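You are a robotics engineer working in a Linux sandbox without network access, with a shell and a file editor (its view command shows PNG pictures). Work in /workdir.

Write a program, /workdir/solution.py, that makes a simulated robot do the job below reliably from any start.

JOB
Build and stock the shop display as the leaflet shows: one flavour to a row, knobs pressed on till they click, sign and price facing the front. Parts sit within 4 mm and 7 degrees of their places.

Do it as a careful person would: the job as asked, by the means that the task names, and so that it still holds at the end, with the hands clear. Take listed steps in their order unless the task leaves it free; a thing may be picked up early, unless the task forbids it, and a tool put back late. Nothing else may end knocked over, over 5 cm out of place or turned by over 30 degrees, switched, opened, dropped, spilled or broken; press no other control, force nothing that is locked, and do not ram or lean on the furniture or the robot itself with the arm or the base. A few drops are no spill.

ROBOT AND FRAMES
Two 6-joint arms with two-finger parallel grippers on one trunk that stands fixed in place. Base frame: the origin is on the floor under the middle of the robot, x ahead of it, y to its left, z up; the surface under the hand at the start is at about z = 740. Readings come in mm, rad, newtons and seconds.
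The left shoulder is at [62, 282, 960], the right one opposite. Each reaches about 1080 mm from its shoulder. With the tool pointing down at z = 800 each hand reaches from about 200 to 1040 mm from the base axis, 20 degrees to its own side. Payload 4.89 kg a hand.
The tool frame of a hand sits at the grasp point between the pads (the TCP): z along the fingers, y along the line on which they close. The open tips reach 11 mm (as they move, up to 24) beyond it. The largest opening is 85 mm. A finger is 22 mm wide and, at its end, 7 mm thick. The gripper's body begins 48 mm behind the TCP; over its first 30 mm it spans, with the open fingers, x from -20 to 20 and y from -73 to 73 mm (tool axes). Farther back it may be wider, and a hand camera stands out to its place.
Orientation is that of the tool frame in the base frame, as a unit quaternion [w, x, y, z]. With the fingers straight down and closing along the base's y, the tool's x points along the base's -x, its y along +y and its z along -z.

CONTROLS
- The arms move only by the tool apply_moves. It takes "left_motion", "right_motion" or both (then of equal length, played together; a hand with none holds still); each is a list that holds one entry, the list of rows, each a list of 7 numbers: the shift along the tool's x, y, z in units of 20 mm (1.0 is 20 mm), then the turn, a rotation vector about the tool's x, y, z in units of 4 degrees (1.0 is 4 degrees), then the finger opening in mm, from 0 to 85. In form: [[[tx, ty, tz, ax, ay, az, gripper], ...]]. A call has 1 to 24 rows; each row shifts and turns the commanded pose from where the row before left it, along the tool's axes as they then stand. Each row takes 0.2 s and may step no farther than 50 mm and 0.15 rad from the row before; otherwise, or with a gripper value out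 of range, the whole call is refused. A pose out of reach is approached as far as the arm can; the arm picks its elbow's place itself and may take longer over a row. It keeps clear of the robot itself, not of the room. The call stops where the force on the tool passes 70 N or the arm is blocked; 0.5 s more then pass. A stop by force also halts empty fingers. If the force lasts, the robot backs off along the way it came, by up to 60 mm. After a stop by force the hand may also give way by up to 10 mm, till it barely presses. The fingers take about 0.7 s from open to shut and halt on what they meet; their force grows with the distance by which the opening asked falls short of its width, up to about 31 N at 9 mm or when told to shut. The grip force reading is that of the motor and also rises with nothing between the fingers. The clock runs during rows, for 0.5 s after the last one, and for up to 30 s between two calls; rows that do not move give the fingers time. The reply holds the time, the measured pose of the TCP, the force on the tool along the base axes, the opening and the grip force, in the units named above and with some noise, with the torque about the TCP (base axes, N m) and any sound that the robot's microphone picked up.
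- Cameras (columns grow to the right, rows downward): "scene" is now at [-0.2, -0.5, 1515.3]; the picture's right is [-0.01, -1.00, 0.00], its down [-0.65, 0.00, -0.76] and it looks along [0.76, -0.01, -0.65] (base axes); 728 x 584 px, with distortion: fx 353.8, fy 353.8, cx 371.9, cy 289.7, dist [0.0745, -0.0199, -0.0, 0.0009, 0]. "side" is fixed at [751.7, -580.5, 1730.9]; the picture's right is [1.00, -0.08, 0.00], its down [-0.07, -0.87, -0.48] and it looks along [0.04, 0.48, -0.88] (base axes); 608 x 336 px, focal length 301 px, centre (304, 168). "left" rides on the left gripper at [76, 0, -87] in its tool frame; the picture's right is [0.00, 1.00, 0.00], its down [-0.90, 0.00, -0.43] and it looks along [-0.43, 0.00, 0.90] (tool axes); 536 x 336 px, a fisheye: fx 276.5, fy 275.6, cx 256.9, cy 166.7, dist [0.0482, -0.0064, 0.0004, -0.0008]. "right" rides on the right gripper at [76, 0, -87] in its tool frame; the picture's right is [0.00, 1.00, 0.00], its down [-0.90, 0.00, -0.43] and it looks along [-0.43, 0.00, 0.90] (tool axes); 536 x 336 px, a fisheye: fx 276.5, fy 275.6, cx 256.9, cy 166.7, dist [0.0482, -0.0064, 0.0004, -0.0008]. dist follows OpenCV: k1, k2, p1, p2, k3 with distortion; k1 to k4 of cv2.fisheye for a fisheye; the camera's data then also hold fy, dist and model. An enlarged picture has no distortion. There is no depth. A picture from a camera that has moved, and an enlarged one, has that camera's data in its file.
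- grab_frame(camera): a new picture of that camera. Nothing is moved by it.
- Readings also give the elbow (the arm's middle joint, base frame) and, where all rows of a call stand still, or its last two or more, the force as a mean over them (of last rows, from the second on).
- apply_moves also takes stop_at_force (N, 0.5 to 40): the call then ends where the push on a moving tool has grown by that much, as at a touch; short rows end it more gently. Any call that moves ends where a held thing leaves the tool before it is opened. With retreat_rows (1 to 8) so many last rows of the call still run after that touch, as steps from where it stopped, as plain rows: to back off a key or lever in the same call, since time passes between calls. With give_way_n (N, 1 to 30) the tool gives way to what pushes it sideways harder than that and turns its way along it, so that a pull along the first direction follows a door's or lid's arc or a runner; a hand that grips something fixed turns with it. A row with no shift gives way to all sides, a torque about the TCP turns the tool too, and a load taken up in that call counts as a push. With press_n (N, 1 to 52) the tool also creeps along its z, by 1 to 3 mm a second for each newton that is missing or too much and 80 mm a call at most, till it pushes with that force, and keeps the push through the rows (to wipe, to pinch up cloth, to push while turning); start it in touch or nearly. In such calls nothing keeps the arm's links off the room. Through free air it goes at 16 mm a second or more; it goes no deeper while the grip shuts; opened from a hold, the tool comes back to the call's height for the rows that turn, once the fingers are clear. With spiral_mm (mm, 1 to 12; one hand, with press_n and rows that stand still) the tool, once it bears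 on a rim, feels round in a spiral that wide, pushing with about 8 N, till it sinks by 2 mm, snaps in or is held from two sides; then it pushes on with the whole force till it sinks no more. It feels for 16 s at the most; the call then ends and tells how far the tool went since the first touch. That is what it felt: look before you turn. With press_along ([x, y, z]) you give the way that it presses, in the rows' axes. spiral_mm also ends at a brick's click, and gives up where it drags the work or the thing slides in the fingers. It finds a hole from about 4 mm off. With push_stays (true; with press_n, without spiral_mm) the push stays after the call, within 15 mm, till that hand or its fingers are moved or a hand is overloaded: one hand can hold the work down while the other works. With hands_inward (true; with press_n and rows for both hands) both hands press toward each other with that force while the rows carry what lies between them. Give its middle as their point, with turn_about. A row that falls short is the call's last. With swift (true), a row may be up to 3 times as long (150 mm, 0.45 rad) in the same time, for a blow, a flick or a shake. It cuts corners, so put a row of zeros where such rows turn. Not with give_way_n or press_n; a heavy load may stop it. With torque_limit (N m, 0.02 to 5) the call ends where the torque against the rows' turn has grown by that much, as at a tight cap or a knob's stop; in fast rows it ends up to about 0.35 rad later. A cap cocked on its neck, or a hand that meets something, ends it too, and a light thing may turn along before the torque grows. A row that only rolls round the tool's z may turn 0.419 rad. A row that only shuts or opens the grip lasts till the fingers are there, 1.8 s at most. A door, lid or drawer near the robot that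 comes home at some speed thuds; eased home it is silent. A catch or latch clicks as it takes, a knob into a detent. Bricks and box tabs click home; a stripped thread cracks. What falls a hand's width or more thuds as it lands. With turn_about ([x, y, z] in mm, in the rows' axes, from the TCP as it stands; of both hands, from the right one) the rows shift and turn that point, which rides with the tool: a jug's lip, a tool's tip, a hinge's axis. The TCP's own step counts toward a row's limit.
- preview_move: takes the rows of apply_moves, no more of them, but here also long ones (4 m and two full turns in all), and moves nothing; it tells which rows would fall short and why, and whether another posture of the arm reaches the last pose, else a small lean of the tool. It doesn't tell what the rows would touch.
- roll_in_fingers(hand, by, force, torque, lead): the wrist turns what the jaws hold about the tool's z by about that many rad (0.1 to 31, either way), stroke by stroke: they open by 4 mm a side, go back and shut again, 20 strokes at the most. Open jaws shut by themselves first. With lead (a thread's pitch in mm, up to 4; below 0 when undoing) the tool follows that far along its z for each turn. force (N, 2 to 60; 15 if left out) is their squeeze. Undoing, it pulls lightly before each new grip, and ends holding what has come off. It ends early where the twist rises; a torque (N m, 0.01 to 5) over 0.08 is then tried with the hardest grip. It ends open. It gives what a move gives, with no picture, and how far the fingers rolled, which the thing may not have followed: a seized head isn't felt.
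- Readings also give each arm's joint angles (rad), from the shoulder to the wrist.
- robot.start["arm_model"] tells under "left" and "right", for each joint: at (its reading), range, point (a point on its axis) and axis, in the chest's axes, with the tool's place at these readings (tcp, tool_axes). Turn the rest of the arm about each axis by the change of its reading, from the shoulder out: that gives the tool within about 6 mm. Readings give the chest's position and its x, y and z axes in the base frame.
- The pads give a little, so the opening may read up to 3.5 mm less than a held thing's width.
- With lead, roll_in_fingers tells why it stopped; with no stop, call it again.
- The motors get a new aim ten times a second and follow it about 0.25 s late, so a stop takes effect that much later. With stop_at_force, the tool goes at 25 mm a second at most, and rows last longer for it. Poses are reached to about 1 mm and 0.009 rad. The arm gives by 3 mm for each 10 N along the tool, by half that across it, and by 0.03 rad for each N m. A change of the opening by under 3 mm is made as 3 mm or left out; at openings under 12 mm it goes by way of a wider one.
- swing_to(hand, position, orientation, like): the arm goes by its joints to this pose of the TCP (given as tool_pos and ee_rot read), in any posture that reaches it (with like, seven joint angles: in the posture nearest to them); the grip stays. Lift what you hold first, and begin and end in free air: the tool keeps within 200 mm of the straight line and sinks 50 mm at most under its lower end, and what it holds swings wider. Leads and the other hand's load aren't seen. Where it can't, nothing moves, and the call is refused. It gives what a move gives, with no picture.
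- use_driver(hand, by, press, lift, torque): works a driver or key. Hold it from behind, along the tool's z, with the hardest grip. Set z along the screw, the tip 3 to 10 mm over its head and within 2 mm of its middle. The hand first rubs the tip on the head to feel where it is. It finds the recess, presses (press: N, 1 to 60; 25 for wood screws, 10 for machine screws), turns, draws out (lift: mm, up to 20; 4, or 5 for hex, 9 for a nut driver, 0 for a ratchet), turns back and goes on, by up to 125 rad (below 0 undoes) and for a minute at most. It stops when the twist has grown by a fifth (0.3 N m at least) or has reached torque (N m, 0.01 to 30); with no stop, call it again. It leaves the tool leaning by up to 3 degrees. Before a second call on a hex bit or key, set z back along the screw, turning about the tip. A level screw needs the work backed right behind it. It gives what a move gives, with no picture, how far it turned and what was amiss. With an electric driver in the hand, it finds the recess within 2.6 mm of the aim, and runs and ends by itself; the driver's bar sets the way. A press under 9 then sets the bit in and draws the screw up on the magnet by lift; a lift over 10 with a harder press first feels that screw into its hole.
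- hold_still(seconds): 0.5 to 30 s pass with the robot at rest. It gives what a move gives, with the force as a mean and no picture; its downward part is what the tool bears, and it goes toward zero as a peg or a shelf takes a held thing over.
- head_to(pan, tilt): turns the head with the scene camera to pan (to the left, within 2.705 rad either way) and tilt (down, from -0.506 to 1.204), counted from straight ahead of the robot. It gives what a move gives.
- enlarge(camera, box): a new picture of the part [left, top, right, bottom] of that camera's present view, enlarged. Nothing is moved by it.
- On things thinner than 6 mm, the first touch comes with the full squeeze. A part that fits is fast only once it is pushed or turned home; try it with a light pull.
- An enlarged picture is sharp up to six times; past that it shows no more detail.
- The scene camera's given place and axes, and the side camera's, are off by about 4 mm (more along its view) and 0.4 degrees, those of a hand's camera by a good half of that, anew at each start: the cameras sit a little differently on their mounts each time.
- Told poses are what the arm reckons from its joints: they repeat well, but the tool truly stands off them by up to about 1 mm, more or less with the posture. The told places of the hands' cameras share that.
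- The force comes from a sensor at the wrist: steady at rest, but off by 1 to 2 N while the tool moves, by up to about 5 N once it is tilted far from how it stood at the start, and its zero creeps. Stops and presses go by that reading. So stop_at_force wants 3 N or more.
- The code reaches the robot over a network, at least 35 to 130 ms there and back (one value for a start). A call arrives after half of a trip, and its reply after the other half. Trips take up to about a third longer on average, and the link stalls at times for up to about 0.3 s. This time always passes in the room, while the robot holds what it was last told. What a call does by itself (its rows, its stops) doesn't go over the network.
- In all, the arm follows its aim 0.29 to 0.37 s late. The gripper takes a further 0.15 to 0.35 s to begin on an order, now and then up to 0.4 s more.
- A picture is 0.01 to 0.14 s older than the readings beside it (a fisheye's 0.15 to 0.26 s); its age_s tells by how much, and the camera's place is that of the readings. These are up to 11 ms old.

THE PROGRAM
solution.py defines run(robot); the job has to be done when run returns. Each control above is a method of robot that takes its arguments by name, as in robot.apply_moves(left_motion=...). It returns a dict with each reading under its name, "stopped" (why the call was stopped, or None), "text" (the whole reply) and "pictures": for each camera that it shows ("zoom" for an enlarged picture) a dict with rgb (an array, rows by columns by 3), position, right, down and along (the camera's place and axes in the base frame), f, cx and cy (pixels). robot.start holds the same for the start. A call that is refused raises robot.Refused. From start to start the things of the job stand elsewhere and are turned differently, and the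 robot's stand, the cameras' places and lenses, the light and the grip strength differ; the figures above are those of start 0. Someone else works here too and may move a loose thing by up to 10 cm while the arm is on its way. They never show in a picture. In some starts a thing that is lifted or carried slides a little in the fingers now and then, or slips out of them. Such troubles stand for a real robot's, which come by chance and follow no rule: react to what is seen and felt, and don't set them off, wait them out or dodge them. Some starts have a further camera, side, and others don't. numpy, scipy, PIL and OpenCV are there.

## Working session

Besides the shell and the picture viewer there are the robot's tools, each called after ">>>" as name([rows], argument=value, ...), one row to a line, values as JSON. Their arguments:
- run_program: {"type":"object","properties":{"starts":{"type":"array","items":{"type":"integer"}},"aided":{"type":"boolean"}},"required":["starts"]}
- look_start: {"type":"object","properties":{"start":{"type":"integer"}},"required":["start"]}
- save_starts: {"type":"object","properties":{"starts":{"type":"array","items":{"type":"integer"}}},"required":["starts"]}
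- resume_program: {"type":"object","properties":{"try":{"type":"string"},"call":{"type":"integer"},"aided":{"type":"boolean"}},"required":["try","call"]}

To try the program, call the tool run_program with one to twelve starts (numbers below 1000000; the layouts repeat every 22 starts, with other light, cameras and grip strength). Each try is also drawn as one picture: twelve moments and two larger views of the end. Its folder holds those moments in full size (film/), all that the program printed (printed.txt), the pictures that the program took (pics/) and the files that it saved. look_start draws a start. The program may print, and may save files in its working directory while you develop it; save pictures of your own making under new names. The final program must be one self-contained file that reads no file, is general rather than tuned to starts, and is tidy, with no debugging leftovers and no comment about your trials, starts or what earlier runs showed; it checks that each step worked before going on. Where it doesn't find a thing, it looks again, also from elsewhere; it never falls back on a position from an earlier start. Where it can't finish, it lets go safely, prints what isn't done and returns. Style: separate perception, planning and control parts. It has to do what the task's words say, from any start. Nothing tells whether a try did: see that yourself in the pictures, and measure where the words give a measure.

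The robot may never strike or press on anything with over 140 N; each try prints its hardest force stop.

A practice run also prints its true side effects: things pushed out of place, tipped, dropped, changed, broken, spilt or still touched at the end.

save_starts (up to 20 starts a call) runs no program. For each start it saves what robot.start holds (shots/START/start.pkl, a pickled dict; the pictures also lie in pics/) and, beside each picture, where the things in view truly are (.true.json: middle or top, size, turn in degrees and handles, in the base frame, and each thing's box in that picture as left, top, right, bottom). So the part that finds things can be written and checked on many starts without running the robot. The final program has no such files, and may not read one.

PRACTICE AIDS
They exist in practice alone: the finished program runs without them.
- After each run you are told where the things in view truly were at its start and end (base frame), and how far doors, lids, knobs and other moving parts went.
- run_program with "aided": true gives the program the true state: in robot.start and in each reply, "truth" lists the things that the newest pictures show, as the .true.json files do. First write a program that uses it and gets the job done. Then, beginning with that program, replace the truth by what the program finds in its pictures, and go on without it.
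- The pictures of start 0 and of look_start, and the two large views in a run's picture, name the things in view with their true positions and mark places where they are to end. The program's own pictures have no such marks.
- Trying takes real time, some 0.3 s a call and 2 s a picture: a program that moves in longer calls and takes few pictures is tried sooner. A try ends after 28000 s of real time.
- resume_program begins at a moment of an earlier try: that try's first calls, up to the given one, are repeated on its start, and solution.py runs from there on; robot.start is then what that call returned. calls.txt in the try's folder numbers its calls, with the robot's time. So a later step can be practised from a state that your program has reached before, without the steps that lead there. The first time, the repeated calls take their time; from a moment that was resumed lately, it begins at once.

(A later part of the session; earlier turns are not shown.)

```bash
cd /workdir && cat src/e_planning.py
```

```text
# ======================================================================================
# Planning: grips
# ======================================================================================

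APPROACH_GAP, RELEASE_GAP = 12.0, 6.0
LIFT = 65.0

# Ways to pinch each kind: x and height of the point between the pads, lowest height that the
# pads may reach down to, width, direction of closing (0 is along the part's y), and cost.
PINCHES = {
    SHORT_POST: [(0, 15, 3.5, 24, 0, 0), (0, 19, 7, 24, 0, 0.6)],
    TALL_POST: [(0, 42, 24, 24, 0, 0), (0, 50, 36, 24, 0, 0.5)],
    KNOB: [(0, 12, 3.5, 22, 0, 0)],
    SHELF: [(0, 8, 1.5, 58, 0, 0), (-22, 8, 1.5, 58, 0, 1.5), (22, 8, 1.5, 58, 0, 1.5)],
    SIGN: [(x, 100, 80, 12, yaw, abs(x) / 20) for x in (0, -25, 25) for yaw in (0, np.pi)],
    PRICE: [(x, 25, low, 14, yaw, cost) for yaw in (0, np.pi)
            for x, low, cost in ((0, 11, 0), (-28, 12, 0.3), (28, 12, 0.3), (-28, 19, 0.8), (28, 19, 0.8))],
    **{kind: [(0, 46, 31, 52, 0, 0), (0, 47, 36, 52, 0, 0.5)] for kind in TUBS}}


@dataclass(eq=False)
class Grip:
    """The tool's pose in the frame of the part that it holds."""
    tool: np.ndarray
    width: float
    cost: float = 0.0


def pinch(point, lowest, width, yaw, tilt):
    depth = (point[2] - lowest - PAD_HALF_WIDTH * abs(np.sin(tilt))) / np.cos(tilt)
    return tool_poses([*point, yaw, 0, tilt]) @ shift(z=min(depth, 22) - tip_reach(width)), depth


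@lru_cache(maxsize=None)
def hand_spheres(opening):
    return np.vstack([solid.spheres() for solid in finger_solids(opening) + HAND_SOLIDS])


@lru_cache(maxsize=None)
def grips_of(kind):
    grips, body = [], np.vstack([solid.spheres() for solid in HAND_SOLIDS])
    for x, height, lowest, width, yaw, cost in PINCHES[kind]:
        for tilt in np.arange(-48, 49, 8) * DEG:
            tool, depth = pinch((x, 0, height), lowest, width, yaw, tilt)
            if depth > 2 and clearance(kind.solids, transform(tool[None], body[:, :3]), body[:, 3])[0] > 5:
                grips.append(Grip(tool, width, cost + (tilt / (28 * DEG)) ** 2))
    return grips


def raised(poses, height):
    return shift(z=height) @ poses


def lift_height(kind):
    """How far a part is lifted straight up before it is carried off."""
    return {SIGN: 36.0, SHELF: 48.0}.get(kind, LIFT)


def hand_gaps(arm, tools, opening, obstacles, limit=30.0):
    """For each tool pose, the least gap between hand or wrist and the obstacles; 0 on the table."""
    spheres = hand_spheres(round(opening))
    link_centres, link_radii = arm.link_spheres(tools)
    centres = np.concatenate([transform(tools, spheres[:, :3]), link_centres], 1)
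    radii = np.r_[spheres[:, 3], link_radii]
    over_table = centres[..., 2] - radii - TABLE - np.r_[6.0 * (spheres[:, 2] < -45), 20 + 0 * link_radii]
    return np.where(over_table.min(1) > 0.5, clearance(obstacles, centres, radii, limit), 0.0)


def part_gaps(kind, poses, obstacles, limit=30.0):
    return clearance(obstacles, transform(poses, kind.spheres[:, :3]), kind.spheres[:, 3], limit)


def stance_costs(arm, tools, opening, lift, obstacles):
    """Cost of each tool pose, from the room and the reach that it has when rising straight up."""
    slack = np.minimum(arm.slack(tools), arm.slack(raised(tools, lift)))
    gaps = np.where((slack > 0) & (tools[:, 2, 2] < -0.55), 14.0, 0.0)
    for height in lift * np.array([0, 0.15, 0.35, 0.65, 1]):
        alive = np.flatnonzero(gaps > 0.8)
        if len(alive):
            gaps[alive] = np.minimum(gaps[alive], hand_gaps(arm, raised(tools[alive], height), opening, obstacles, 14.0))
    joints = arm.solve(tools)
    costs = (8 / np.maximum(gaps + 0.5, 1) + np.maximum(1 - slack / 30, 0) ** 2
             + 0.15 * joints["roll"] ** 2 + 0.5 * joints["splay"] ** 2)
    return np.where(gaps > 0.8, costs, np.inf)


def best_stances(arm, grips, poses, spare_opening, lift, obstacles):
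    """For each grip, the least cost over the part's possible poses and the pose that has it."""
    tools = poses[None] @ np.array([grip.tool for grip in grips])[:, None]
    widths = np.array([grip.width for grip in grips])
    costs = np.zeros(tools.shape[:2])
    for width in np.unique(widths):
        opening = min(width + spare_opening, FULL_OPENING)
        found = stance_costs(arm, tools[widths == width].reshape(-1, 4, 4), opening, lift, obstacles)
        costs[widths == width] = found.reshape(-1, len(poses))
    return costs.min(1), poses[costs.argmin(1)]


# ======================================================================================
# Planning: paths
# ======================================================================================

def along_path(waypoints, step, turn_step):
    """Rows of tool coordinates through the waypoints, the first left out."""
    rows = []
    for start, end in zip(waypoints, waypoints[1:]):
        count = max(length((end - start)[:3]) / step, np.abs(end - start)[3:].sum() / turn_step)
        if count > 1e-3:
            rows += list(np.linspace(start, end, int(np.ceil(count)) + 1)[1:])
    return np.array(rows or waypoints[-1:])


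def exit_waypoints(arm, start, height, spare):
    """Straight up as far as the arm reaches, then up to the height and in till there is reach to spare."""
    column = np.tile(start, (12, 1))
    column[:, 2] = np.linspace(start[2], height, 12)
    reached = np.cumprod(arm.slack(tool_poses(column)) > 0).sum()
    inward = np.r_[unit(arm.shoulder[:2] - start[:2]), np.zeros(4)]
    row = column[-1] + np.arange(0, 400, 8)[:, None] * inward
    return [column[max(reached - 1, 0)], row[np.argmax(arm.slack(tool_poses(row)) > spare)]]


def plan_path(arm, start, goal, opening, obstacles, load=None):
    """Waypoints from one tool pose to another, or None.  A load is a kind and its pose in the tool."""
    def gaps(waypoints):
        tools = tool_poses(np.vstack([waypoints[0], along_path(waypoints, 12, 0.07)]))
        if arm.slack(tools[1:]).min() < -2:
            return -1.0
        found = hand_gaps(arm, tools, opening, obstacles).min()
        return min(found, part_gaps(load[0], tools @ load[1], obstacles).min()) if load else found

    start, goal = arm.coordinates(start), arm.coordinates(goal)
    at_start, at_goal = gaps([start, start]), gaps([goal, goal])
    if length((goal - start)[:3]) < 40 and gaps([start, goal]) > min(at_start, at_goal, 12) - 1:
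        return [start, goal]
    best, best_merit = None, -np.inf
    for rise, spare in itertools.product((0, 25, 50, 80, 115, 155, 200), (4, 70, 170)):
        height = max(start[2], goal[2]) + rise
        out, back = (exit_waypoints(arm, end, height, spare) for end in (start, goal))
        crossing = gaps([out[1], back[1]])
        merit = min(crossing, 24) - 0.01 * rise - 0.005 * spare
        if crossing < 4 or merit <= best_merit:
            continue
        if gaps([start] + out) > min(at_start - 1, 5) and gaps([goal] + back) > min(at_goal - 1, 5):
            best, best_merit = [start] + out + back[::-1] + [goal], merit
            if crossing >= 24:
                break
    return best


def viewpoint(arm, target, distance, yaw):
    """A tool pose from which the hand's camera sees a point, leaning no more than the reach demands."""
    outward = unit(np.r_[target[:2] - arm.shoulder[:2], 0])
    upright = tool_poses([0, 0, 0, np.arctan2(outward[1], outward[0]) + yaw, 0, 0])
    for lean in np.arange(0, 42, 3) * DEG:
        tool = turn(np.cross(outward, EZ) * lean) @ upright
        camera = tool @ CAMERA_IN_TOOL
        tool[:3, 3] = target - distance * camera[:3, :3] @ unit(np.array([0, -0.15, 1])) - camera[:3, 3]
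        if arm.slack(tool[None])[0] > 15:
            return tool
    return None


def parking_pose(arm):
    return tool_poses([480, -600 * arm.inward, TABLE + 310, 0, 0, 0])


# ======================================================================================
# Planning: moving the parts and the base
# ======================================================================================

@dataclass(eq=False)
class Transfer:
    """One arm takes a thing, which is in the pose start, with a grip and brings it to the pose end."""
    arm: Kinematics
    thing: Thing
    grip: Grip
    start: np.ndarray
    end: np.ndarray
    cost: float
    spare_opening: float = APPROACH_GAP


def tipped_toward(thing, point, lean):
    """The pose of the sign when it is tipped on its feet toward a point."""
    side = np.sign(transform(inverse(thing.pose), point)[1])
    return thing.pose @ turn(EX * -side * lean, np.array([0, side * 14.0, 0]))


class Planner:
    """Chooses arms, grips, free spots on the table and the base's place."""

    def __init__(self, world, arms):
        self.world, self.arms = world, arms
        self.reserved, self.moved_aside = [], []

    def obstacles(self, *but):
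        return solids_of(self.world.others(*but))

    def pickups(self, arm, thing, obstacles):
        """For each grip: the cost of taking the thing with it, the thing's pose and the spare opening."""
        kind = thing.kind
        ways = [(equivalents(kind, thing.pose), APPROACH_GAP, 0.0)]
        if kind is SIGN:
            ways += [(tipped_toward(thing, arm.shoulder, lean * DEG)[None], 26 + 3.4 * lean, 1 + lean / 5)
                     for lean in (5, 9, 13, 17)]
        best = [(np.inf, None, 0.0)] * len(grips_of(kind))
        for poses, spare, extra in ways:
            column = np.array([raised(poses[0], height) for height in np.linspace(10, lift_height(kind), 6)])
            if part_gaps(kind, column, self.obstacles(thing, *self.world.display())).min() < -2:
                continue
            costs, chosen = best_stances(arm, grips_of(kind), poses, spare, lift_height(kind), obstacles)
            best = [min(old, (cost + extra, pose, spare), key=lambda way: way[0])
                    for old, cost, pose in zip(best, costs, chosen)]
        return best

    def transfers(self, thing, ends, arms=None, obstacles=None):
        """The ways to bring a thing to any of the poses, the cheapest first."""
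        kind, found = thing.kind, []
        obstacles = self.obstacles(thing) if obstacles is None else obstacles
        for arm in arms or self.arms:
            usable = [(grip, way) for grip, way in zip(grips_of(kind), self.pickups(arm, thing, obstacles))
                      if np.isfinite(way[0])]
            if not usable:
                continue
            costs, poses = best_stances(arm, [grip for grip, _ in usable], ends, RELEASE_GAP, lift_height(kind), obstacles)
            found += [Transfer(arm, thing, grip, start, end, grip.cost + pick_cost + cost, spare)
                      for (grip, (pick_cost, start, spare)), cost, end in zip(usable, costs, poses) if np.isfinite(cost)]
        return sorted(found, key=lambda transfer: transfer.cost)

    def first_with_path(self, transfers):
        for transfer in transfers[:8]:
            kind, grip = transfer.thing.kind, transfer.grip
            start, end = (raised(pose @ grip.tool, lift_height(kind)) for pose in (transfer.start, transfer.end))
            if plan_path(transfer.arm, start, end, grip.width, self.obstacles(transfer.thing), (kind, inverse(grip.tool))):
                return transfer
        return None

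    def direct(self, thing, place, arms=None):
        return self.first_with_path(self.transfers(thing, equivalents(thing.kind, self.world.goal(place)), arms))

    def free_spots(self, thing, arms, count=4):
        """Poses on the table with room around them that are handy for the arms, the best first."""
        kind = thing.kind
        places = lattice(*[np.arange(low, high, 14.0) for low, high in zip(self.world.table.min(0), self.world.table.max(0))])
        yaws = [yaw_of(self.world.base.pose) + angle for angle in ((0, np.pi / 2) if kind.period else (0,))]
        spots = np.c_[np.repeat(places, len(yaws), 0), np.tile(yaws, len(places))]
        farthest = np.max([length(spots[:, :2] - arm.shoulder[:2]) for arm in arms], 0)
        poses, farthest = resting(spots[farthest < 960], np.eye(4)), farthest[farthest < 960]
        footprint = kind.corners[kind.corners[:, 2] < 1]
        margins = inside_by(self.world.table, transform(poses, footprint)).min(1)
        gaps = part_gaps(kind, poses, self.obstacles(thing) + self.reserved, 50.0)
        costs = (60 / np.maximum(gaps, 1) + 40 / np.maximum(margins, 1) + (np.maximum(farthest - 780, 0) / 110) ** 2
                 + length(poses[:, :2, 3] - thing.pose[:2, 3]) / 700)
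        costs[(gaps < 12) | (margins < 15)] = np.inf
        chosen = []
        while len(chosen) < count and np.isfinite(costs.min()):
            chosen.append(poses[costs.argmin()])
            costs[length(poses[:, :2, 3] - chosen[-1][:2, 3]) < 50] = np.inf
        return chosen

    def set_aside(self, thing, later_arm=None):
        """A transfer to a free spot, from which the given arm can take the thing later."""
        for arm in sorted(self.arms, key=lambda arm: length(arm.shoulder - thing.middle())):
            for spot in self.free_spots(thing, [arm, later_arm or arm]):
                ends = equivalents(thing.kind, spot)
                if thing.kind is PRICE:
                    ends = np.array([spot, spot @ turn(EZ * np.pi)])
                transfer = self.first_with_path(self.transfers(thing, ends, [arm]))
                if transfer:
                    return transfer
        return None

    def drop_off(self, arm):
        """A transfer that takes what an arm holds to a free spot, or None."""
        thing, grip = arm.load, Grip(inverse(arm.hold), arm.load_width)
        for spot in self.free_spots(thing, [arm], 8):
            costs, ends = best_stances(arm, [grip], equivalents(thing.kind, spot), RELEASE_GAP,
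                                       lift_height(thing.kind), self.obstacles(thing))
            if np.isfinite(costs[0]):
                return Transfer(arm, thing, grip, thing.pose, ends[0], costs[0])
        return None

    def placing_arm(self, place):
        """The arm that gets a part into a place most easily."""
        kind, obstacles = place.kind, solids_of(self.world.display())
        grips, poses = grips_of(kind), equivalents(kind, self.world.goal(place))
        return min(self.arms, key=lambda arm: np.min(
            best_stances(arm, grips, poses, RELEASE_GAP, lift_height(kind), obstacles)[0] + [grip.cost for grip in grips]))

    def blocker(self, thing):
        """A loose part that keeps the hands from a thing, or None."""
        near = sorted((other for other in self.world.loose() if other is not thing and other.kind in PINCHES),
                      key=lambda other: length(other.middle() - thing.middle()))
        for other in near[:5]:
            if any(np.isfinite(way[0]) for arm in self.arms for way in self.pickups(arm, thing, self.obstacles(thing, other))):
                return other
        return near[0] if near else None

    def next_transfer(self, place):
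        """The next move toward filling a place, and whether it ends there."""
        goal = self.world.goal(place)
        things = sorted(self.world.loose(place.kind), key=lambda thing: length(thing.middle() - goal[:3, 3]))
        direct = []
        for thing in things:
            direct += filter(None, [self.direct(thing, place)])
            if direct and direct[-1].cost < 7:
                break
        best = min(direct, key=lambda transfer: transfer.cost, default=None)
        if best and best.cost < 11:
            return best, True
        arm = self.placing_arm(place)
        for thing in things:
            if best and thing in self.moved_aside:
                break
            transfer = self.set_aside(thing, arm)
            if transfer and (best is None or transfer.cost < best.cost - 2):
                return transfer, False
        if best:
            return best, True
        blocker = self.blocker(things[0])
        return (self.set_aside(blocker) if blocker else None), False

    def stretch(self, poses):
        """How hard it is to reach the back row with the base in each of the poses."""
        left, right = sorted(self.arms, key=lambda arm: arm.inward)
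        back_row = transform(poses, [(0, BACK_ROW, 0), (POCKET_XS[-1], BACK_ROW, 0)])[..., :2]
        return ((np.maximum(length(back_row[:, 0] - right.shoulder[:2]) - 855, 0) / 18) ** 2
                + (np.maximum(length(back_row[:, 1] - left.shoulder[:2]) - 960, 0) / 30) ** 2)

    def base_goal(self):
        """Where the base should stand, and the solids that it sweeps on its way there.

        There it faces the robot and its back row is within easy reach; on the way it meets
        as few parts as may be.
        """
        world, start = self.world, self.world.base.pose
        facing = -np.pi / 2
        yaws = {facing, facing + np.clip(wrap(yaw_of(start) - facing), -8 * DEG, 8 * DEG)}
        spots = lattice(start[0, 3] + np.arange(-200, 41, 10), start[1, 3] + np.arange(-120, 121, 15), sorted(yaws))
        goals = resting(spots, np.eye(4))
        costs = (self.stretch(goals) + length(goals[:, :2, 3] - start[:2, 3]) / 150
                 + np.abs(wrap(yaw_of(goals) - yaw_of(start))))
        costs[inside_by(world.table, transform(goals, BASE.solids[0].corners())).min(1) < 12] = np.inf
        best = (np.inf, None)
        for index in np.argsort(costs)[:120]:
            if costs[index] >= best[0]:
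                break
            penalties = [{LEAFLET: 100, SIGN: 6, SHELF: 3}.get(thing.kind, 1) for thing in self.in_the_way(goals[index])]
            best = min(best, (costs[index] + sum(penalties), goals[index]), key=lambda option: option[0])
        return best[1]

    def base_track(self, goal):
        """Poses of the base as it slides to a goal and turns there."""
        start = self.world.base.pose
        first, last = (np.r_[pose[:2, 3], yaw_of(pose)] for pose in (start, goal))
        last[2] = first[2] + wrap(last[2] - first[2])
        corner = np.r_[last[:2], first[2]]
        slide = np.linspace(first, corner, int(length(corner - first) / 12) + 2)
        swivel = np.linspace(corner, last, int(abs(last[2] - first[2]) / 0.05) + 2)
        return resting(np.vstack([slide, swivel[1:]]), np.eye(4))

    def in_the_way(self, goal):
        """The things that the base would meet, or come closer to than is good, on its way to a goal."""
        track, board = self.base_track(goal), BASE.solids[0]
        backs = np.linalg.inv(track @ board.pose)
        found = []
        for thing in self.world.others(*self.world.display()):
            spheres = thing.kind.spheres[thing.kind.spheres[:, 2] < 50]
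            local = transform(backs, transform(thing.pose, spheres[:, :3]))
            gaps = (length(np.maximum(np.abs(local[..., :2]) - board.half[:2], 0)) - spheres[:, 3]).min(1)
            if gaps.min() < min(12, gaps[0] - 2):
                found.append(thing)
        return found

    def base_grip(self, goal):
        """An arm and a grip on the bridge between two pockets with which to slide the base."""
        track, options = self.base_track(goal), []
        obstacles = self.obstacles(self.world.base)
        for arm, x, yaw, tilt in itertools.product(self.arms, (-34, 34), (-np.pi / 2, np.pi / 2), np.arange(-16, 17, 8) * DEG):
            tool, _ = pinch((x, BASE_ROW, BASE_HEIGHT - 2), BASE_HEIGHT - POCKET_DEPTH + 1.5, 25, yaw, tilt)
            tools = track @ tool
            rolls = arm.solve(tools)["roll"]
            if np.abs(np.diff(rolls)).max() < 1:
                cost = stance_costs(arm, tools, 45, LIFT, obstacles).max() + (tilt / (10 * DEG)) ** 2
                options.append(Transfer(arm, self.world.base, Grip(tool, 25), track[0], goal, cost, 18.0))
        best = min(options, key=lambda transfer: transfer.cost)
        return best if np.isfinite(best.cost) else None
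```

```bash
cd /workdir && cat src/f_control.py src/z_debug.py build.py
```

```text
# ======================================================================================
# Control: the arms
# ======================================================================================

class Trouble(Exception):
    """A step did not go as it should."""


def pose_reading(reply, name):
    rotation = Rotation.from_quat(np.roll(reply[name + "_ee_rot"], -1))
    return make_pose(reply[name + "_tool_pos"], rotation.as_matrix())


class Arm(Kinematics):
    """Drives one arm and keeps its commanded pose, its readings and what it holds."""

    def __init__(self, robot, name):
        super().__init__(name, robot.start)
        self.robot = robot
        self.load = self.hold = self.firm_hold = self.load_width = None
        self.heard_click = False
        self.read(robot.start)
        self.command, self.opening = self.pose, FULL_OPENING

    def read(self, reply):
        self.pose = pose_reading(reply, self.name)
        self.gap = reply[self.name + "_finger_gap"]
        self.force = np.array(reply[self.name + "_wrist_force"])
        self.heard_click |= any(sound in str(reply.get("heard")) for sound in ("snap", "click"))
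        if self.load:
            self.load.pose = self.pose @ self.hold

    def solids(self):
        return self.outline(self.pose, min(self.gap, FULL_OPENING))

    def play(self, poses, rest=0, **options):
        """Commands the poses, a row each, and then some rows at rest; returns the last reply."""
        poses = list(poses)
        poses += (poses[-1:] or [self.command]) * rest
        for first in range(0, len(poses), 24):
            rows = []
            for pose in poses[first:first + 24]:
                step = inverse(self.command) @ pose
                rows.append([*(step[:3, 3] / 20).tolist(), *(rotvec_of(step) / (4 * DEG)).tolist(), float(self.opening)])
                self.command = pose
            reply = self.robot.apply_moves(**{self.name + "_motion": [rows]}, **options)
            self.read(reply)
            trace(self, reply, options)  #D
            if reply["stopped"]:
                self.command = self.pose
            if self.load and not self.holds():
                raise Trouble(f"the {self.load.kind.name} slipped in the fingers")
            if reply["stopped"]:
                break
        return reply

    def holds(self):
        return abs(self.gap - self.load_width) < 4

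    def travel(self, waypoints):
        """Goes through free air along the waypoints, easing in and out."""
        fine = np.vstack([self.coordinates(self.command), along_path(waypoints, 3.0, 0.009)])
        picks, speed = [0], 0
        while picks[-1] < len(fine) - 1:
            left = len(fine) - 1 - picks[-1]
            speed = min(speed + 4, 13, int(np.sqrt(6 * left)) + 1, left)
            picks.append(picks[-1] + speed)
        reply = self.play(tool_poses(fine[picks[1:]]), rest=2)
        error = inverse(self.command) @ self.pose
        if length(error[:3, 3]) > 3 or length(rotvec_of(error)) > 0.02:
            self.command = self.pose
        if reply["stopped"]:
            raise Trouble(f"the {self.name} arm stopped: {reply['stopped']}")

    def glide(self, motion, step, rest=0, **options):
        """Moves the commanded pose by a small motion, given in the base frame, in rows of a given length."""
        start, end = self.command, motion @ self.command
        rotvec, way = rotvec_of(motion), (end - start)[:3, 3]
        count = int(max(length(way) / step, length(rotvec) / 0.04)) + 1
        poses = [shift(*way * part) @ turn(rotvec * part, start[:3, 3]) @ start
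                 for part in np.arange(1, count + 1) / count]
        return self.play(poses, rest, **options)

    def settle(self, goal, marks=((0, 0, 15),), tolerance=0.4, tries=5):
        """Brings marks that ride with the tool to where they are at the goal, going by the readings."""
        marks, wanted = np.array(marks, float), transform(goal, marks)
        for attempt in range(tries):
            error = length(transform(self.pose, marks) - wanted).max()
            if error < tolerance * (1 + 0.25 * attempt):
                break
            motion = goal @ inverse(self.pose)
            if attempt:
                middle = transform(self.pose, marks).mean(0)
                rotvec = rotvec_of(motion) * 0.7 * (len(marks) > 1)
                motion = shift(*0.7 * (wanted.mean(0) - middle)) @ turn(rotvec, middle)
            reply = self.glide(motion, 10.0, rest=1)
            if reply["stopped"]:
                raise Trouble(f"the {self.name} arm stopped: {reply['stopped']}")
        note("settle", attempt, (transform(self.pose, marks) - wanted).ravel())  #D

    def rise(self, height, step=12.0):
        return self.glide(shift(z=height), step, rest=2)

    def feel_down(self, depth, force, step=2.5):
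        """Goes straight down, but no farther than to a touch; tells whether it touched."""
        return bool(self.glide(shift(z=-depth), step, rest=2, stop_at_force=force)["stopped"])

    def press_down(self, force, **options):
        return self.play([], rest=8, press_n=force, press_along=(-self.pose[2, :3]).tolist(), **options)

    def set_fingers(self, opening):
        self.opening = float(np.clip(opening, 0, FULL_OPENING))
        return self.play([], rest=3)

    def take(self, thing, hold):
        self.load, self.hold, self.firm_hold, self.load_width = thing, hold, hold, self.gap
        thing.pose = self.pose @ hold

    def let_go(self, opening):
        self.load = None
        self.set_fingers(opening)


# development only
import pickle as _pickle
_D = dict(job=None, clock=0.0, n=0, file=None)
def _fmt(a):
    if isinstance(a, (float, np.floating)): return "%.2f" % a
    if isinstance(a, (np.ndarray, tuple)): return "[" + " ".join("%.1f" % v if abs(v) > 0.3 or isinstance(a, np.ndarray) else "%.3f" % v for v in np.ravel(a)) + "]"
    return str(a)
def note(*a):
    with open("log.txt", "a") as f: f.write("%.0f " % _D["clock"] + " ".join(_fmt(x) for x in a) + "\n")
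def delta(frame, a, b):
    d = inverse(frame) @ b @ inverse(a) @ frame
    return np.r_[d[:3, 3], rotvec_of(d) / DEG]
import time as _time
_T0 = _time.time()
def trace(arm, reply, options):
    if reply["clock"] > 2200 or _time.time() - _T0 > 2400: raise SystemExit("watchdog")
    _D["clock"] = reply["clock"]; _D["n"] += 1
    extra = {k: v for k, v in reply.items() if not k.startswith(("left", "right", "chest", "head", "stopped")) and k not in ("text", "clock", "pictures", "stopped", "truth")}
    with open("moves.txt", "a") as f:
        f.write("#%d %.1f %s %s %s gap %.1f F %s T %s %s %s %s\n" % (_D["n"], reply["clock"], arm.name[0], _fmt(arm.pose[:3, 3]), _fmt(arm.pose[:3, 3] - arm.command[:3, 3]), arm.gap, _fmt(arm.force), reply[arm.name + "_wrist_torque"], options or "", (reply["stopped"] or "")[:75], extra or ""))
    if extra or (reply["stopped"] and "stop_at_force" not in options): note("REPLY", reply["stopped"], extra)
def start_notes(job): _D["job"] = job
def snapshot(view):
    _D["n"] += 1; w = _D["job"].world
    note("pic", _D["n"], view.camera)
    with open("snaps.pkl", "ab") as f:
        _pickle.dump(dict(n=_D["n"], camera=view.camera, jpg=cv2.imencode(".jpg", view.rgb[..., ::-1], [1, 95])[1], pose=view.pose, f=view.focal, c=view.centre, tone=view.tone,
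                          arms=[(a.name, a.pose, a.gap) for a in _D["job"].arms], table=w.table, held=w.things.index(w.held) if w.held in w.things else None,
                          fitted=[w.things.index(p.thing) if p.thing else None for p in w.places], things=[(t.kind.name, t.pose) for t in w.things]), f)
import glob,sys
final=len(sys.argv)>1 and sys.argv[1]=='final'
s=''.join(open(f).read() for f in sorted(glob.glob('/workdir/src/*.py')) if not(final and 'z_debug' in f))
if final: s=''.join(l for l in s.splitlines(True) if not l.rstrip().endswith('#D'))
compile(s,'solution.py','exec'); open('/workdir/solution.py','w').write(s); print(s.count('\n'),'lines')
```

```bash
cd /workdir && cat src/g_job.py
```

```text
# ======================================================================================
# Control: getting about and looking around
# ======================================================================================

class Scout:
    """Moves the hands through free air and keeps the knowledge of the table up to date."""

    def __init__(self, robot):
        self.arms = [Arm(robot, name) for name in ("left", "right")]
        self.eyes = Eyes(robot, self.arms)
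        self.world = World()
        self.planner = Planner(self.world, self.arms)

    def move(self, arm, goal):
        load = (arm.load.kind, arm.hold) if arm.load else None
        path = plan_path(arm, arm.command, goal, max(arm.gap, arm.opening), self.planner.obstacles(arm.load), load)
        if path is None:
            raise Trouble(f"no free way for the {arm.name} arm")
        arm.travel(path)

    def park(self, *arms):
        for arm in arms:
            if length((arm.pose - parking_pose(arm))[:3, 3]) > 20:
                self.move(arm, parking_pose(arm))

    def go(self, arm, goal):
        """Takes an arm, with what it holds, to a pose, once the other is out of the way."""
        self.park(*(other for other in self.arms if other is not arm))
        self.move(arm, goal)

    def nearest_arm(self, point):
        return min(self.arms, key=lambda arm: length(arm.shoulder - point))

    def look_at(self, arm, target, distance, yaw=0.0):
        """A view of a point from a hand, or None if the hand can't get there."""
        tool = viewpoint(arm, target, distance, yaw)
        if tool is None or hand_gaps(arm, tool[None], FULL_OPENING, self.planner.obstacles())[0] < 20:
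            return None
        arm.opening = FULL_OPENING
        self.go(arm, tool)
        return self.eyes.from_hand(arm)

    def calibrate(self):
        """Finds the table and the parts, and tunes the cameras on the base."""
        world = self.world
        self.park(*self.arms)
        overview = self.eyes.overview()
        world.things, world.table = [], find_table(overview)
        world.find_missing(overview)
        if not world.base:
            raise Trouble("the base is not to be seen")
        views = [self.look_at(arm, world.base.middle(), 300, yaw * DEG) for arm in self.arms for yaw in (-60, 0, 60)]
        views = [view for view in views if view]
        if not self.eyes.calibrate(world.base, views[1:] + views[:1] + [overview]):
            raise Trouble("the cameras don't agree on the base")
        world.things, world.table = [world.base], find_table(overview)
        for view in [overview] + views:
            world.find_missing(view)

    def survey(self):
        """Looks over the table from the head."""
        self.park(*self.arms)
        view = self.eyes.overview()
        if not self.world.display_stands(view) and not self.world.find_display(view):
            raise Trouble("the display is not to be seen")
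        self.world.check_loose(view)

    def hunt(self, kinds):
        """Looks from the hands, all over the table, till all parts of these kinds are found."""
        middle = self.world.table.mean(0)
        for (x, yaw), y in itertools.product(((100, 0), (-170, 0), (160, 70), (-60, -70)), (-330, 0, 330)):
            if not set(kinds) & set(self.world.missing()):
                return
            target = np.r_[middle + (x, y), TABLE]
            view = self.look_at(self.nearest_arm(target), target, 380, yaw * DEG)
            if view:
                self.world.check_loose(view)


# ======================================================================================
# Control: handling the parts
# ======================================================================================

class Handler:
    """Picks parts up, and puts them down or into their places."""

    def __init__(self, scout):
        self.scout, self.eyes, self.world, self.planner = scout, scout.eyes, scout.world, scout.planner

    def check_target(self, arm, thing, tolerance):
        """Looks at a part from the hand; tells whether it still stands where it was expected."""
        expected = thing.pose
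        if thing.kind is SIGN:
            span = thing.middle() + lattice((-150, 150), (-150, 150), (-60, 60))
            self.world.check_loose(self.eyes.from_head(span), thing.middle())
            if length((thing.pose - expected)[:3, 3]) < 4:
                thing.pose = expected
        view = self.eyes.from_hand(arm)
        if thing.kind is BASE:
            seen = self.world.fit_display([view])
            self.world.check_loose(view)
        else:
            seen = thing in self.world.check_loose(view, thing.middle())
        return seen and misfit(thing.kind, thing.pose, expected)[0] < tolerance

    def grasp(self, transfer):
        """Closes the fingers on a part; returns its pose in the tool's frame."""
        arm, thing, grip = transfer.arm, transfer.thing, transfer.grip
        name, lift = thing.kind.name, lift_height(thing.kind)
        relative = inverse(thing.pose) @ transfer.start
        opening = arm.opening = min(grip.width + transfer.spare_opening, FULL_OPENING)
        self.scout.go(arm, raised(transfer.start @ grip.tool, lift))
        if not self.check_target(arm, thing, 12):
            raise Trouble(f"the {name} is not where it was")
        tool = thing.pose @ relative @ grip.tool
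        if hand_gaps(arm, tool[None], opening, self.planner.obstacles(thing))[0] < 0.3:
            raise Trouble(f"no room to take the {name}")
        arm.settle(raised(tool, lift), tolerance=1.0, tries=1)
        if arm.feel_down(lift - 2, 7.0, 5.0) or not self.check_target(arm, thing, 3.5):
            arm.rise(tool[2, 3] + lift - arm.pose[2, 3])
            self.check_target(arm, thing, 0)
            raise Trouble(f"the {name} has moved")
        arm.settle(thing.pose @ relative @ grip.tool, tolerance=0.7, tries=2)
        hold = inverse(arm.pose) @ thing.pose @ relative
        arm.set_fingers(0)
        note("gripped", name, arm.gap, hold[:3, 3] - inverse(grip.tool)[:3, 3])  #D
        if not grip.width - 5 < arm.gap < grip.width + 3:
            arm.set_fingers(opening)
            arm.rise(lift)
            self.world.upset = True
            raise Trouble(f"the fingers missed the {name}")
        return shift(y=-transform(hold @ grip.tool, EZ * 15)[1]) @ hold

    def pick(self, transfer):
        transfer.arm.take(transfer.thing, self.grasp(transfer))
        self.world.held = transfer.thing
        transfer.arm.rise(lift_height(transfer.thing.kind))

    def check_hold(self, arm, views):
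        """Finds how the part sits in the fingers."""
        arm.load.pose = arm.pose @ arm.firm_hold
        seen, slid = self.world.fit_held(views, arm.pose)
        if not seen:
            raise Trouble(f"the {arm.load.kind.name} is not seen in the fingers")
        arm.hold = inverse(arm.pose) @ arm.load.pose
        if slid:
            arm.firm_hold = arm.hold

    def release(self, arm):
        lift = lift_height(arm.load.kind)
        self.world.held = None
        arm.let_go(arm.load_width + RELEASE_GAP)
        arm.rise(lift, 10.0)

    def put_down(self, transfer):
        """Stands the held part on the table."""
        arm, thing, lift = transfer.arm, transfer.thing, lift_height(transfer.thing.kind)
        self.scout.go(arm, raised(transfer.end @ transfer.grip.tool, lift))
        if self.world.fit_held([self.eyes.from_hand(arm)], arm.pose)[0]:
            arm.hold = inverse(arm.pose) @ thing.pose
        arm.settle(raised(transfer.end, lift - 10) @ inverse(arm.hold), tolerance=1.0, tries=1)
        if not arm.feel_down(lift - 18, 8.0, 5.0):
            arm.feel_down(20, 5.0, 2.0)
        self.release(arm)
        thing.pose = shift(z=transfer.end[2, 3] - thing.pose[2, 3]) @ thing.pose
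        if not self.check_target(arm, thing, 12):
            self.world.upset = True

    def views_of(self, arm, kind):
        """The hand's view and, for the long parts, the head's as well."""
        if kind not in (SHELF, SIGN):
            return [self.eyes.from_hand(arm)]
        span = transform(self.world.base.pose, lattice((-145, 145), (-120, 120), (0, 150 if kind is SHELF else 250)))
        return [self.eyes.from_hand(arm, 215), self.eyes.from_head(span)]

    def align(self, arm, place, twist, height):
        """Looks, and brings the held part to a height above its place; returns how far off it was."""
        world = self.world
        views = self.views_of(arm, place.kind)
        if not world.fit_display(views) and not world.find_display(views[0]):
            raise Trouble("the display is not where it was")
        world.fit_seated(views, [support.thing for support in place.supports])
        self.check_hold(arm, views)
        goal = world.goal(place) @ twist
        ends = np.outer((-PEG_X, PEG_X) if place.kind in (SHELF, SIGN) else (0,), EX)
        off = length(transform(raised(goal, height), ends) - transform(arm.load.pose, ends)).max()
        above = arm.load.pose[2, 3] - goal[2, 3]
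        if length((goal - arm.load.pose)[:2, 3]) > 12:
            self.scout.move(arm, raised(goal @ inverse(arm.hold), max(above, lift_height(place.kind))))
            return off
        if above > height + 5:
            arm.glide(raised(goal, above) @ inverse(arm.load.pose), 10.0)
            if arm.feel_down(above - height, 8.0, 5.0):
                arm.rise(8)
                return off
        arm.settle(raised(goal, height) @ inverse(arm.hold), transform(arm.hold, ends))
        return off

    def insert(self, arm, place, twist):
        """Lowers the held part into its place till it rests there."""
        hover = place.depth + 4
        for attempt in range(5):
            for _ in range(4):
                if self.align(arm, place, twist, hover) < 2.5:
                    break
            level = self.world.goal(place)[2, 3]
            touched = arm.feel_down(hover + 3, 6.0, 2.0)
            short = arm.load.pose[2, 3] - level
            note("insert", place.name, touched, short, arm.force)  #D
            if short > place.depth - 3 and attempt:
                arm.press_down(9.0, spiral_mm=4.0)
                short = arm.load.pose[2, 3] - level
                note("spiral", short)  #D
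            if short < (place.depth - 3 if place.kind is KNOB else 2):
                return
            arm.rise(hover - short)
        raise Trouble(f"the {place.name} doesn't go in")

    def push_knob(self, arm, knob):
        """Presses a knob home with the tips of the shut fingers."""
        tool = turn(swing(arm.pose[:3, 2], -EZ)) @ arm.pose
        if arm.slack(tool[None])[0] < 5:
            tool = arm.pose.copy()
        tool[:3, 3] = transform(knob.pose, EZ * (KNOB.size[2] + 12)) - tool[:3, 2] * tip_reach(0)
        arm.set_fingers(0)
        self.scout.move(arm, raised(tool, 40))
        arm.feel_down(60, 6.0, 4.0)
        arm.press_down(45.0)
        note("push", arm.heard_click)  #D
        arm.rise(LIFT)

    def fit(self, transfer, place):
        """Takes a part to its place and checks that it sits there."""
        arm, thing, world = transfer.arm, transfer.thing, self.world
        twist = inverse(world.goal(place)) @ transfer.end
        self.pick(transfer)
        self.scout.go(arm, raised(world.goal(place) @ twist @ transfer.grip.tool, lift_height(thing.kind)))
        arm.heard_click = False
        self.insert(arm, place, twist)
        if place.kind is KNOB:
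            arm.press_down(32.0)
            note("press", arm.heard_click, arm.load.pose[2, 3] - world.goal(place)[2, 3], arm.force)  #D
        self.release(arm)
        views = self.views_of(arm, place.kind)
        world.fit_display(views)
        thing.pose = world.goal(place) @ twist
        if not world.fit_placed(views, thing):
            world.forget(thing)
            world.upset = True
            raise Trouble(f"the {place.name} is not seen in its place")
        if place.kind is KNOB and not arm.heard_click and length((thing.pose - world.goal(place))[:2, 3]) < 2.5:
            self.push_knob(arm, thing)
            thing.pose = world.goal(place) @ twist
            world.fit_placed(self.views_of(arm, KNOB), thing)
        if not world.in_place(thing, place):
            raise Trouble(f"the {place.name} doesn't sit right")
        place.thing = thing

    def slide_base(self, transfer):
        """Pinches the base between two pockets and draws it over the table."""
        arm, world = transfer.arm, self.world
        self.grasp(transfer)
        hold = inverse(arm.pose) @ world.base.pose
        track = self.planner.base_track(transfer.end) @ inverse(world.base.pose) @ arm.command
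        arm.play(tool_poses(along_path([arm.coordinates(pose) for pose in track], 5.0, 0.025)), rest=2, stop_at_force=20.0)
        world.move_display(arm.pose @ hold)
        arm.set_fingers(transfer.grip.width + transfer.spare_opening)
        arm.rise(LIFT)
        view = self.eyes.from_hand(arm)
        if not world.fit_display([view], 10.0) and not world.find_display(view):
            raise Trouble("the base is not where it was drawn")

    def free_hand(self, arm):
        """After a trouble: stands what the hand still holds on the table, or notes that it is lost."""
        thing = arm.load
        if arm.gap < 3:
            self.world.forget(thing)
            self.world.held, self.world.upset = None, True
            arm.let_go(0)
            arm.rise(25)
            return
        arm.load_width = arm.gap
        arm.rise(max(TABLE + 170 - arm.pose[2, 3], 10))
        transfer = self.planner.drop_off(arm)
        if transfer is None:
            raise Trouble(f"no room to put the {thing.kind.name} down")
        self.put_down(transfer)


# ======================================================================================
# Control: the job
# ======================================================================================

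class Job:
    """Carries out the leaflet's steps in their order, and takes up the thread after a trouble."""

    PATIENCE = 8

    def __init__(self, robot):
        self.scout = Scout(robot)
        self.handler = Handler(self.scout)
        self.arms, self.world, self.planner = self.scout.arms, self.scout.world, self.scout.planner
        self.calibrated = self.checked = False
        self.base_goal = None

    def put_aside(self, transfer):
        self.handler.pick(transfer)
        self.handler.put_down(transfer)
        self.planner.moved_aside.append(transfer.thing)

    def base_is_handy(self):
        pose = self.world.base.pose
        if self.base_goal is not None and misfit(BASE, pose, self.base_goal)[0] < 15:
            return misfit(BASE, pose, self.base_goal)[1] < 5 * DEG
        return self.planner.stretch(pose[None])[0] < 1 and abs(wrap(yaw_of(pose) + np.pi / 2)) < 12 * DEG

    def set_out_base(self):
        """One move toward having the base within reach and facing the robot."""
        planner = self.planner
        goal = self.base_goal = planner.base_goal()
        note("base goal", goal[:2, 3], yaw_of(goal) / DEG)  #D
        in_the_way = planner.in_the_way(goal)
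        if in_the_way:
            planner.reserved = [BASE.solids[0].moved(pose) for pose in planner.base_track(goal)]
            transfer = next(filter(None, map(planner.set_aside, in_the_way)), None)
            planner.reserved = []
            if transfer is None:
                raise Trouble("no room can be made for the base")
            self.put_aside(transfer)
        elif transfer := planner.base_grip(goal):
            self.handler.slide_base(transfer)

    def fill(self, place):
        """One move toward filling a place."""
        if not self.world.loose(place.kind):
            self.scout.hunt([place.kind])
        if not self.world.loose(place.kind):
            raise Trouble(f"no {place.kind.name} is to be found")
        transfer, final = self.planner.next_transfer(place)
        if transfer is None:
            raise Trouble(f"no way to get at the {place.kind.name}")
        note("plan", place.name, final, transfer.arm.name, transfer.cost, transfer.arm.coordinates(transfer.end @ transfer.grip.tool)[3:] / DEG)  #D
        if final:
            self.handler.fit(transfer, place)
        else:
            self.put_aside(transfer)

    def check_display(self):
        """Looks the finished display over, and marks the parts that don't sit right as loose."""
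        world = self.world
        target = transform(world.base.pose, (0, 0, 60))
        views = [self.scout.look_at(arm, target, 330, arm.inward * -30 * DEG) for arm in self.arms]
        self.scout.park(*self.arms)
        views = [view for view in views if view]
        world.fit_display(views)
        for place in world.places:
            if world.fit_placed(views, place.thing) and not world.in_place(place.thing, place):
                place.thing = None
        self.checked = all(place.thing for place in world.places)

    def next_move(self):
        place = next((place for place in self.world.places if not place.thing), None)
        if not self.calibrated:
            self.scout.calibrate()
            self.calibrated = True
            self.scout.hunt(KIT)
        elif place is None:
            self.check_display()
        elif not self.base_is_handy() and not any(thing.kind in TUBS for thing in self.world.fitted()):
            self.set_out_base()
        else:
            self.fill(place)

    def recover(self, troubles):
        for arm in self.arms:
            if arm.load:
                self.handler.free_hand(arm)
        if self.calibrated and (troubles > 1 or self.world.missing()):
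            self.scout.survey()

    def work(self):
        troubles, recovered = 0, True
        while not self.checked and troubles < self.PATIENCE:
            fitted = len(self.world.fitted())
            try:
                if not recovered:
                    self.recover(troubles)
                recovered = True
                self.next_move()
            except Trouble as trouble:
                note("TROUBLE", trouble)  #D
                troubles, recovered, self.last_trouble = troubles + 1, False, trouble
            if len(self.world.fitted()) > fitted:
                troubles = 0


def run(robot):
    job = Job(robot)
    start_notes(job)  #D
    job.work()
    if not job.checked:
        print("Not done:", job.last_trouble)
```

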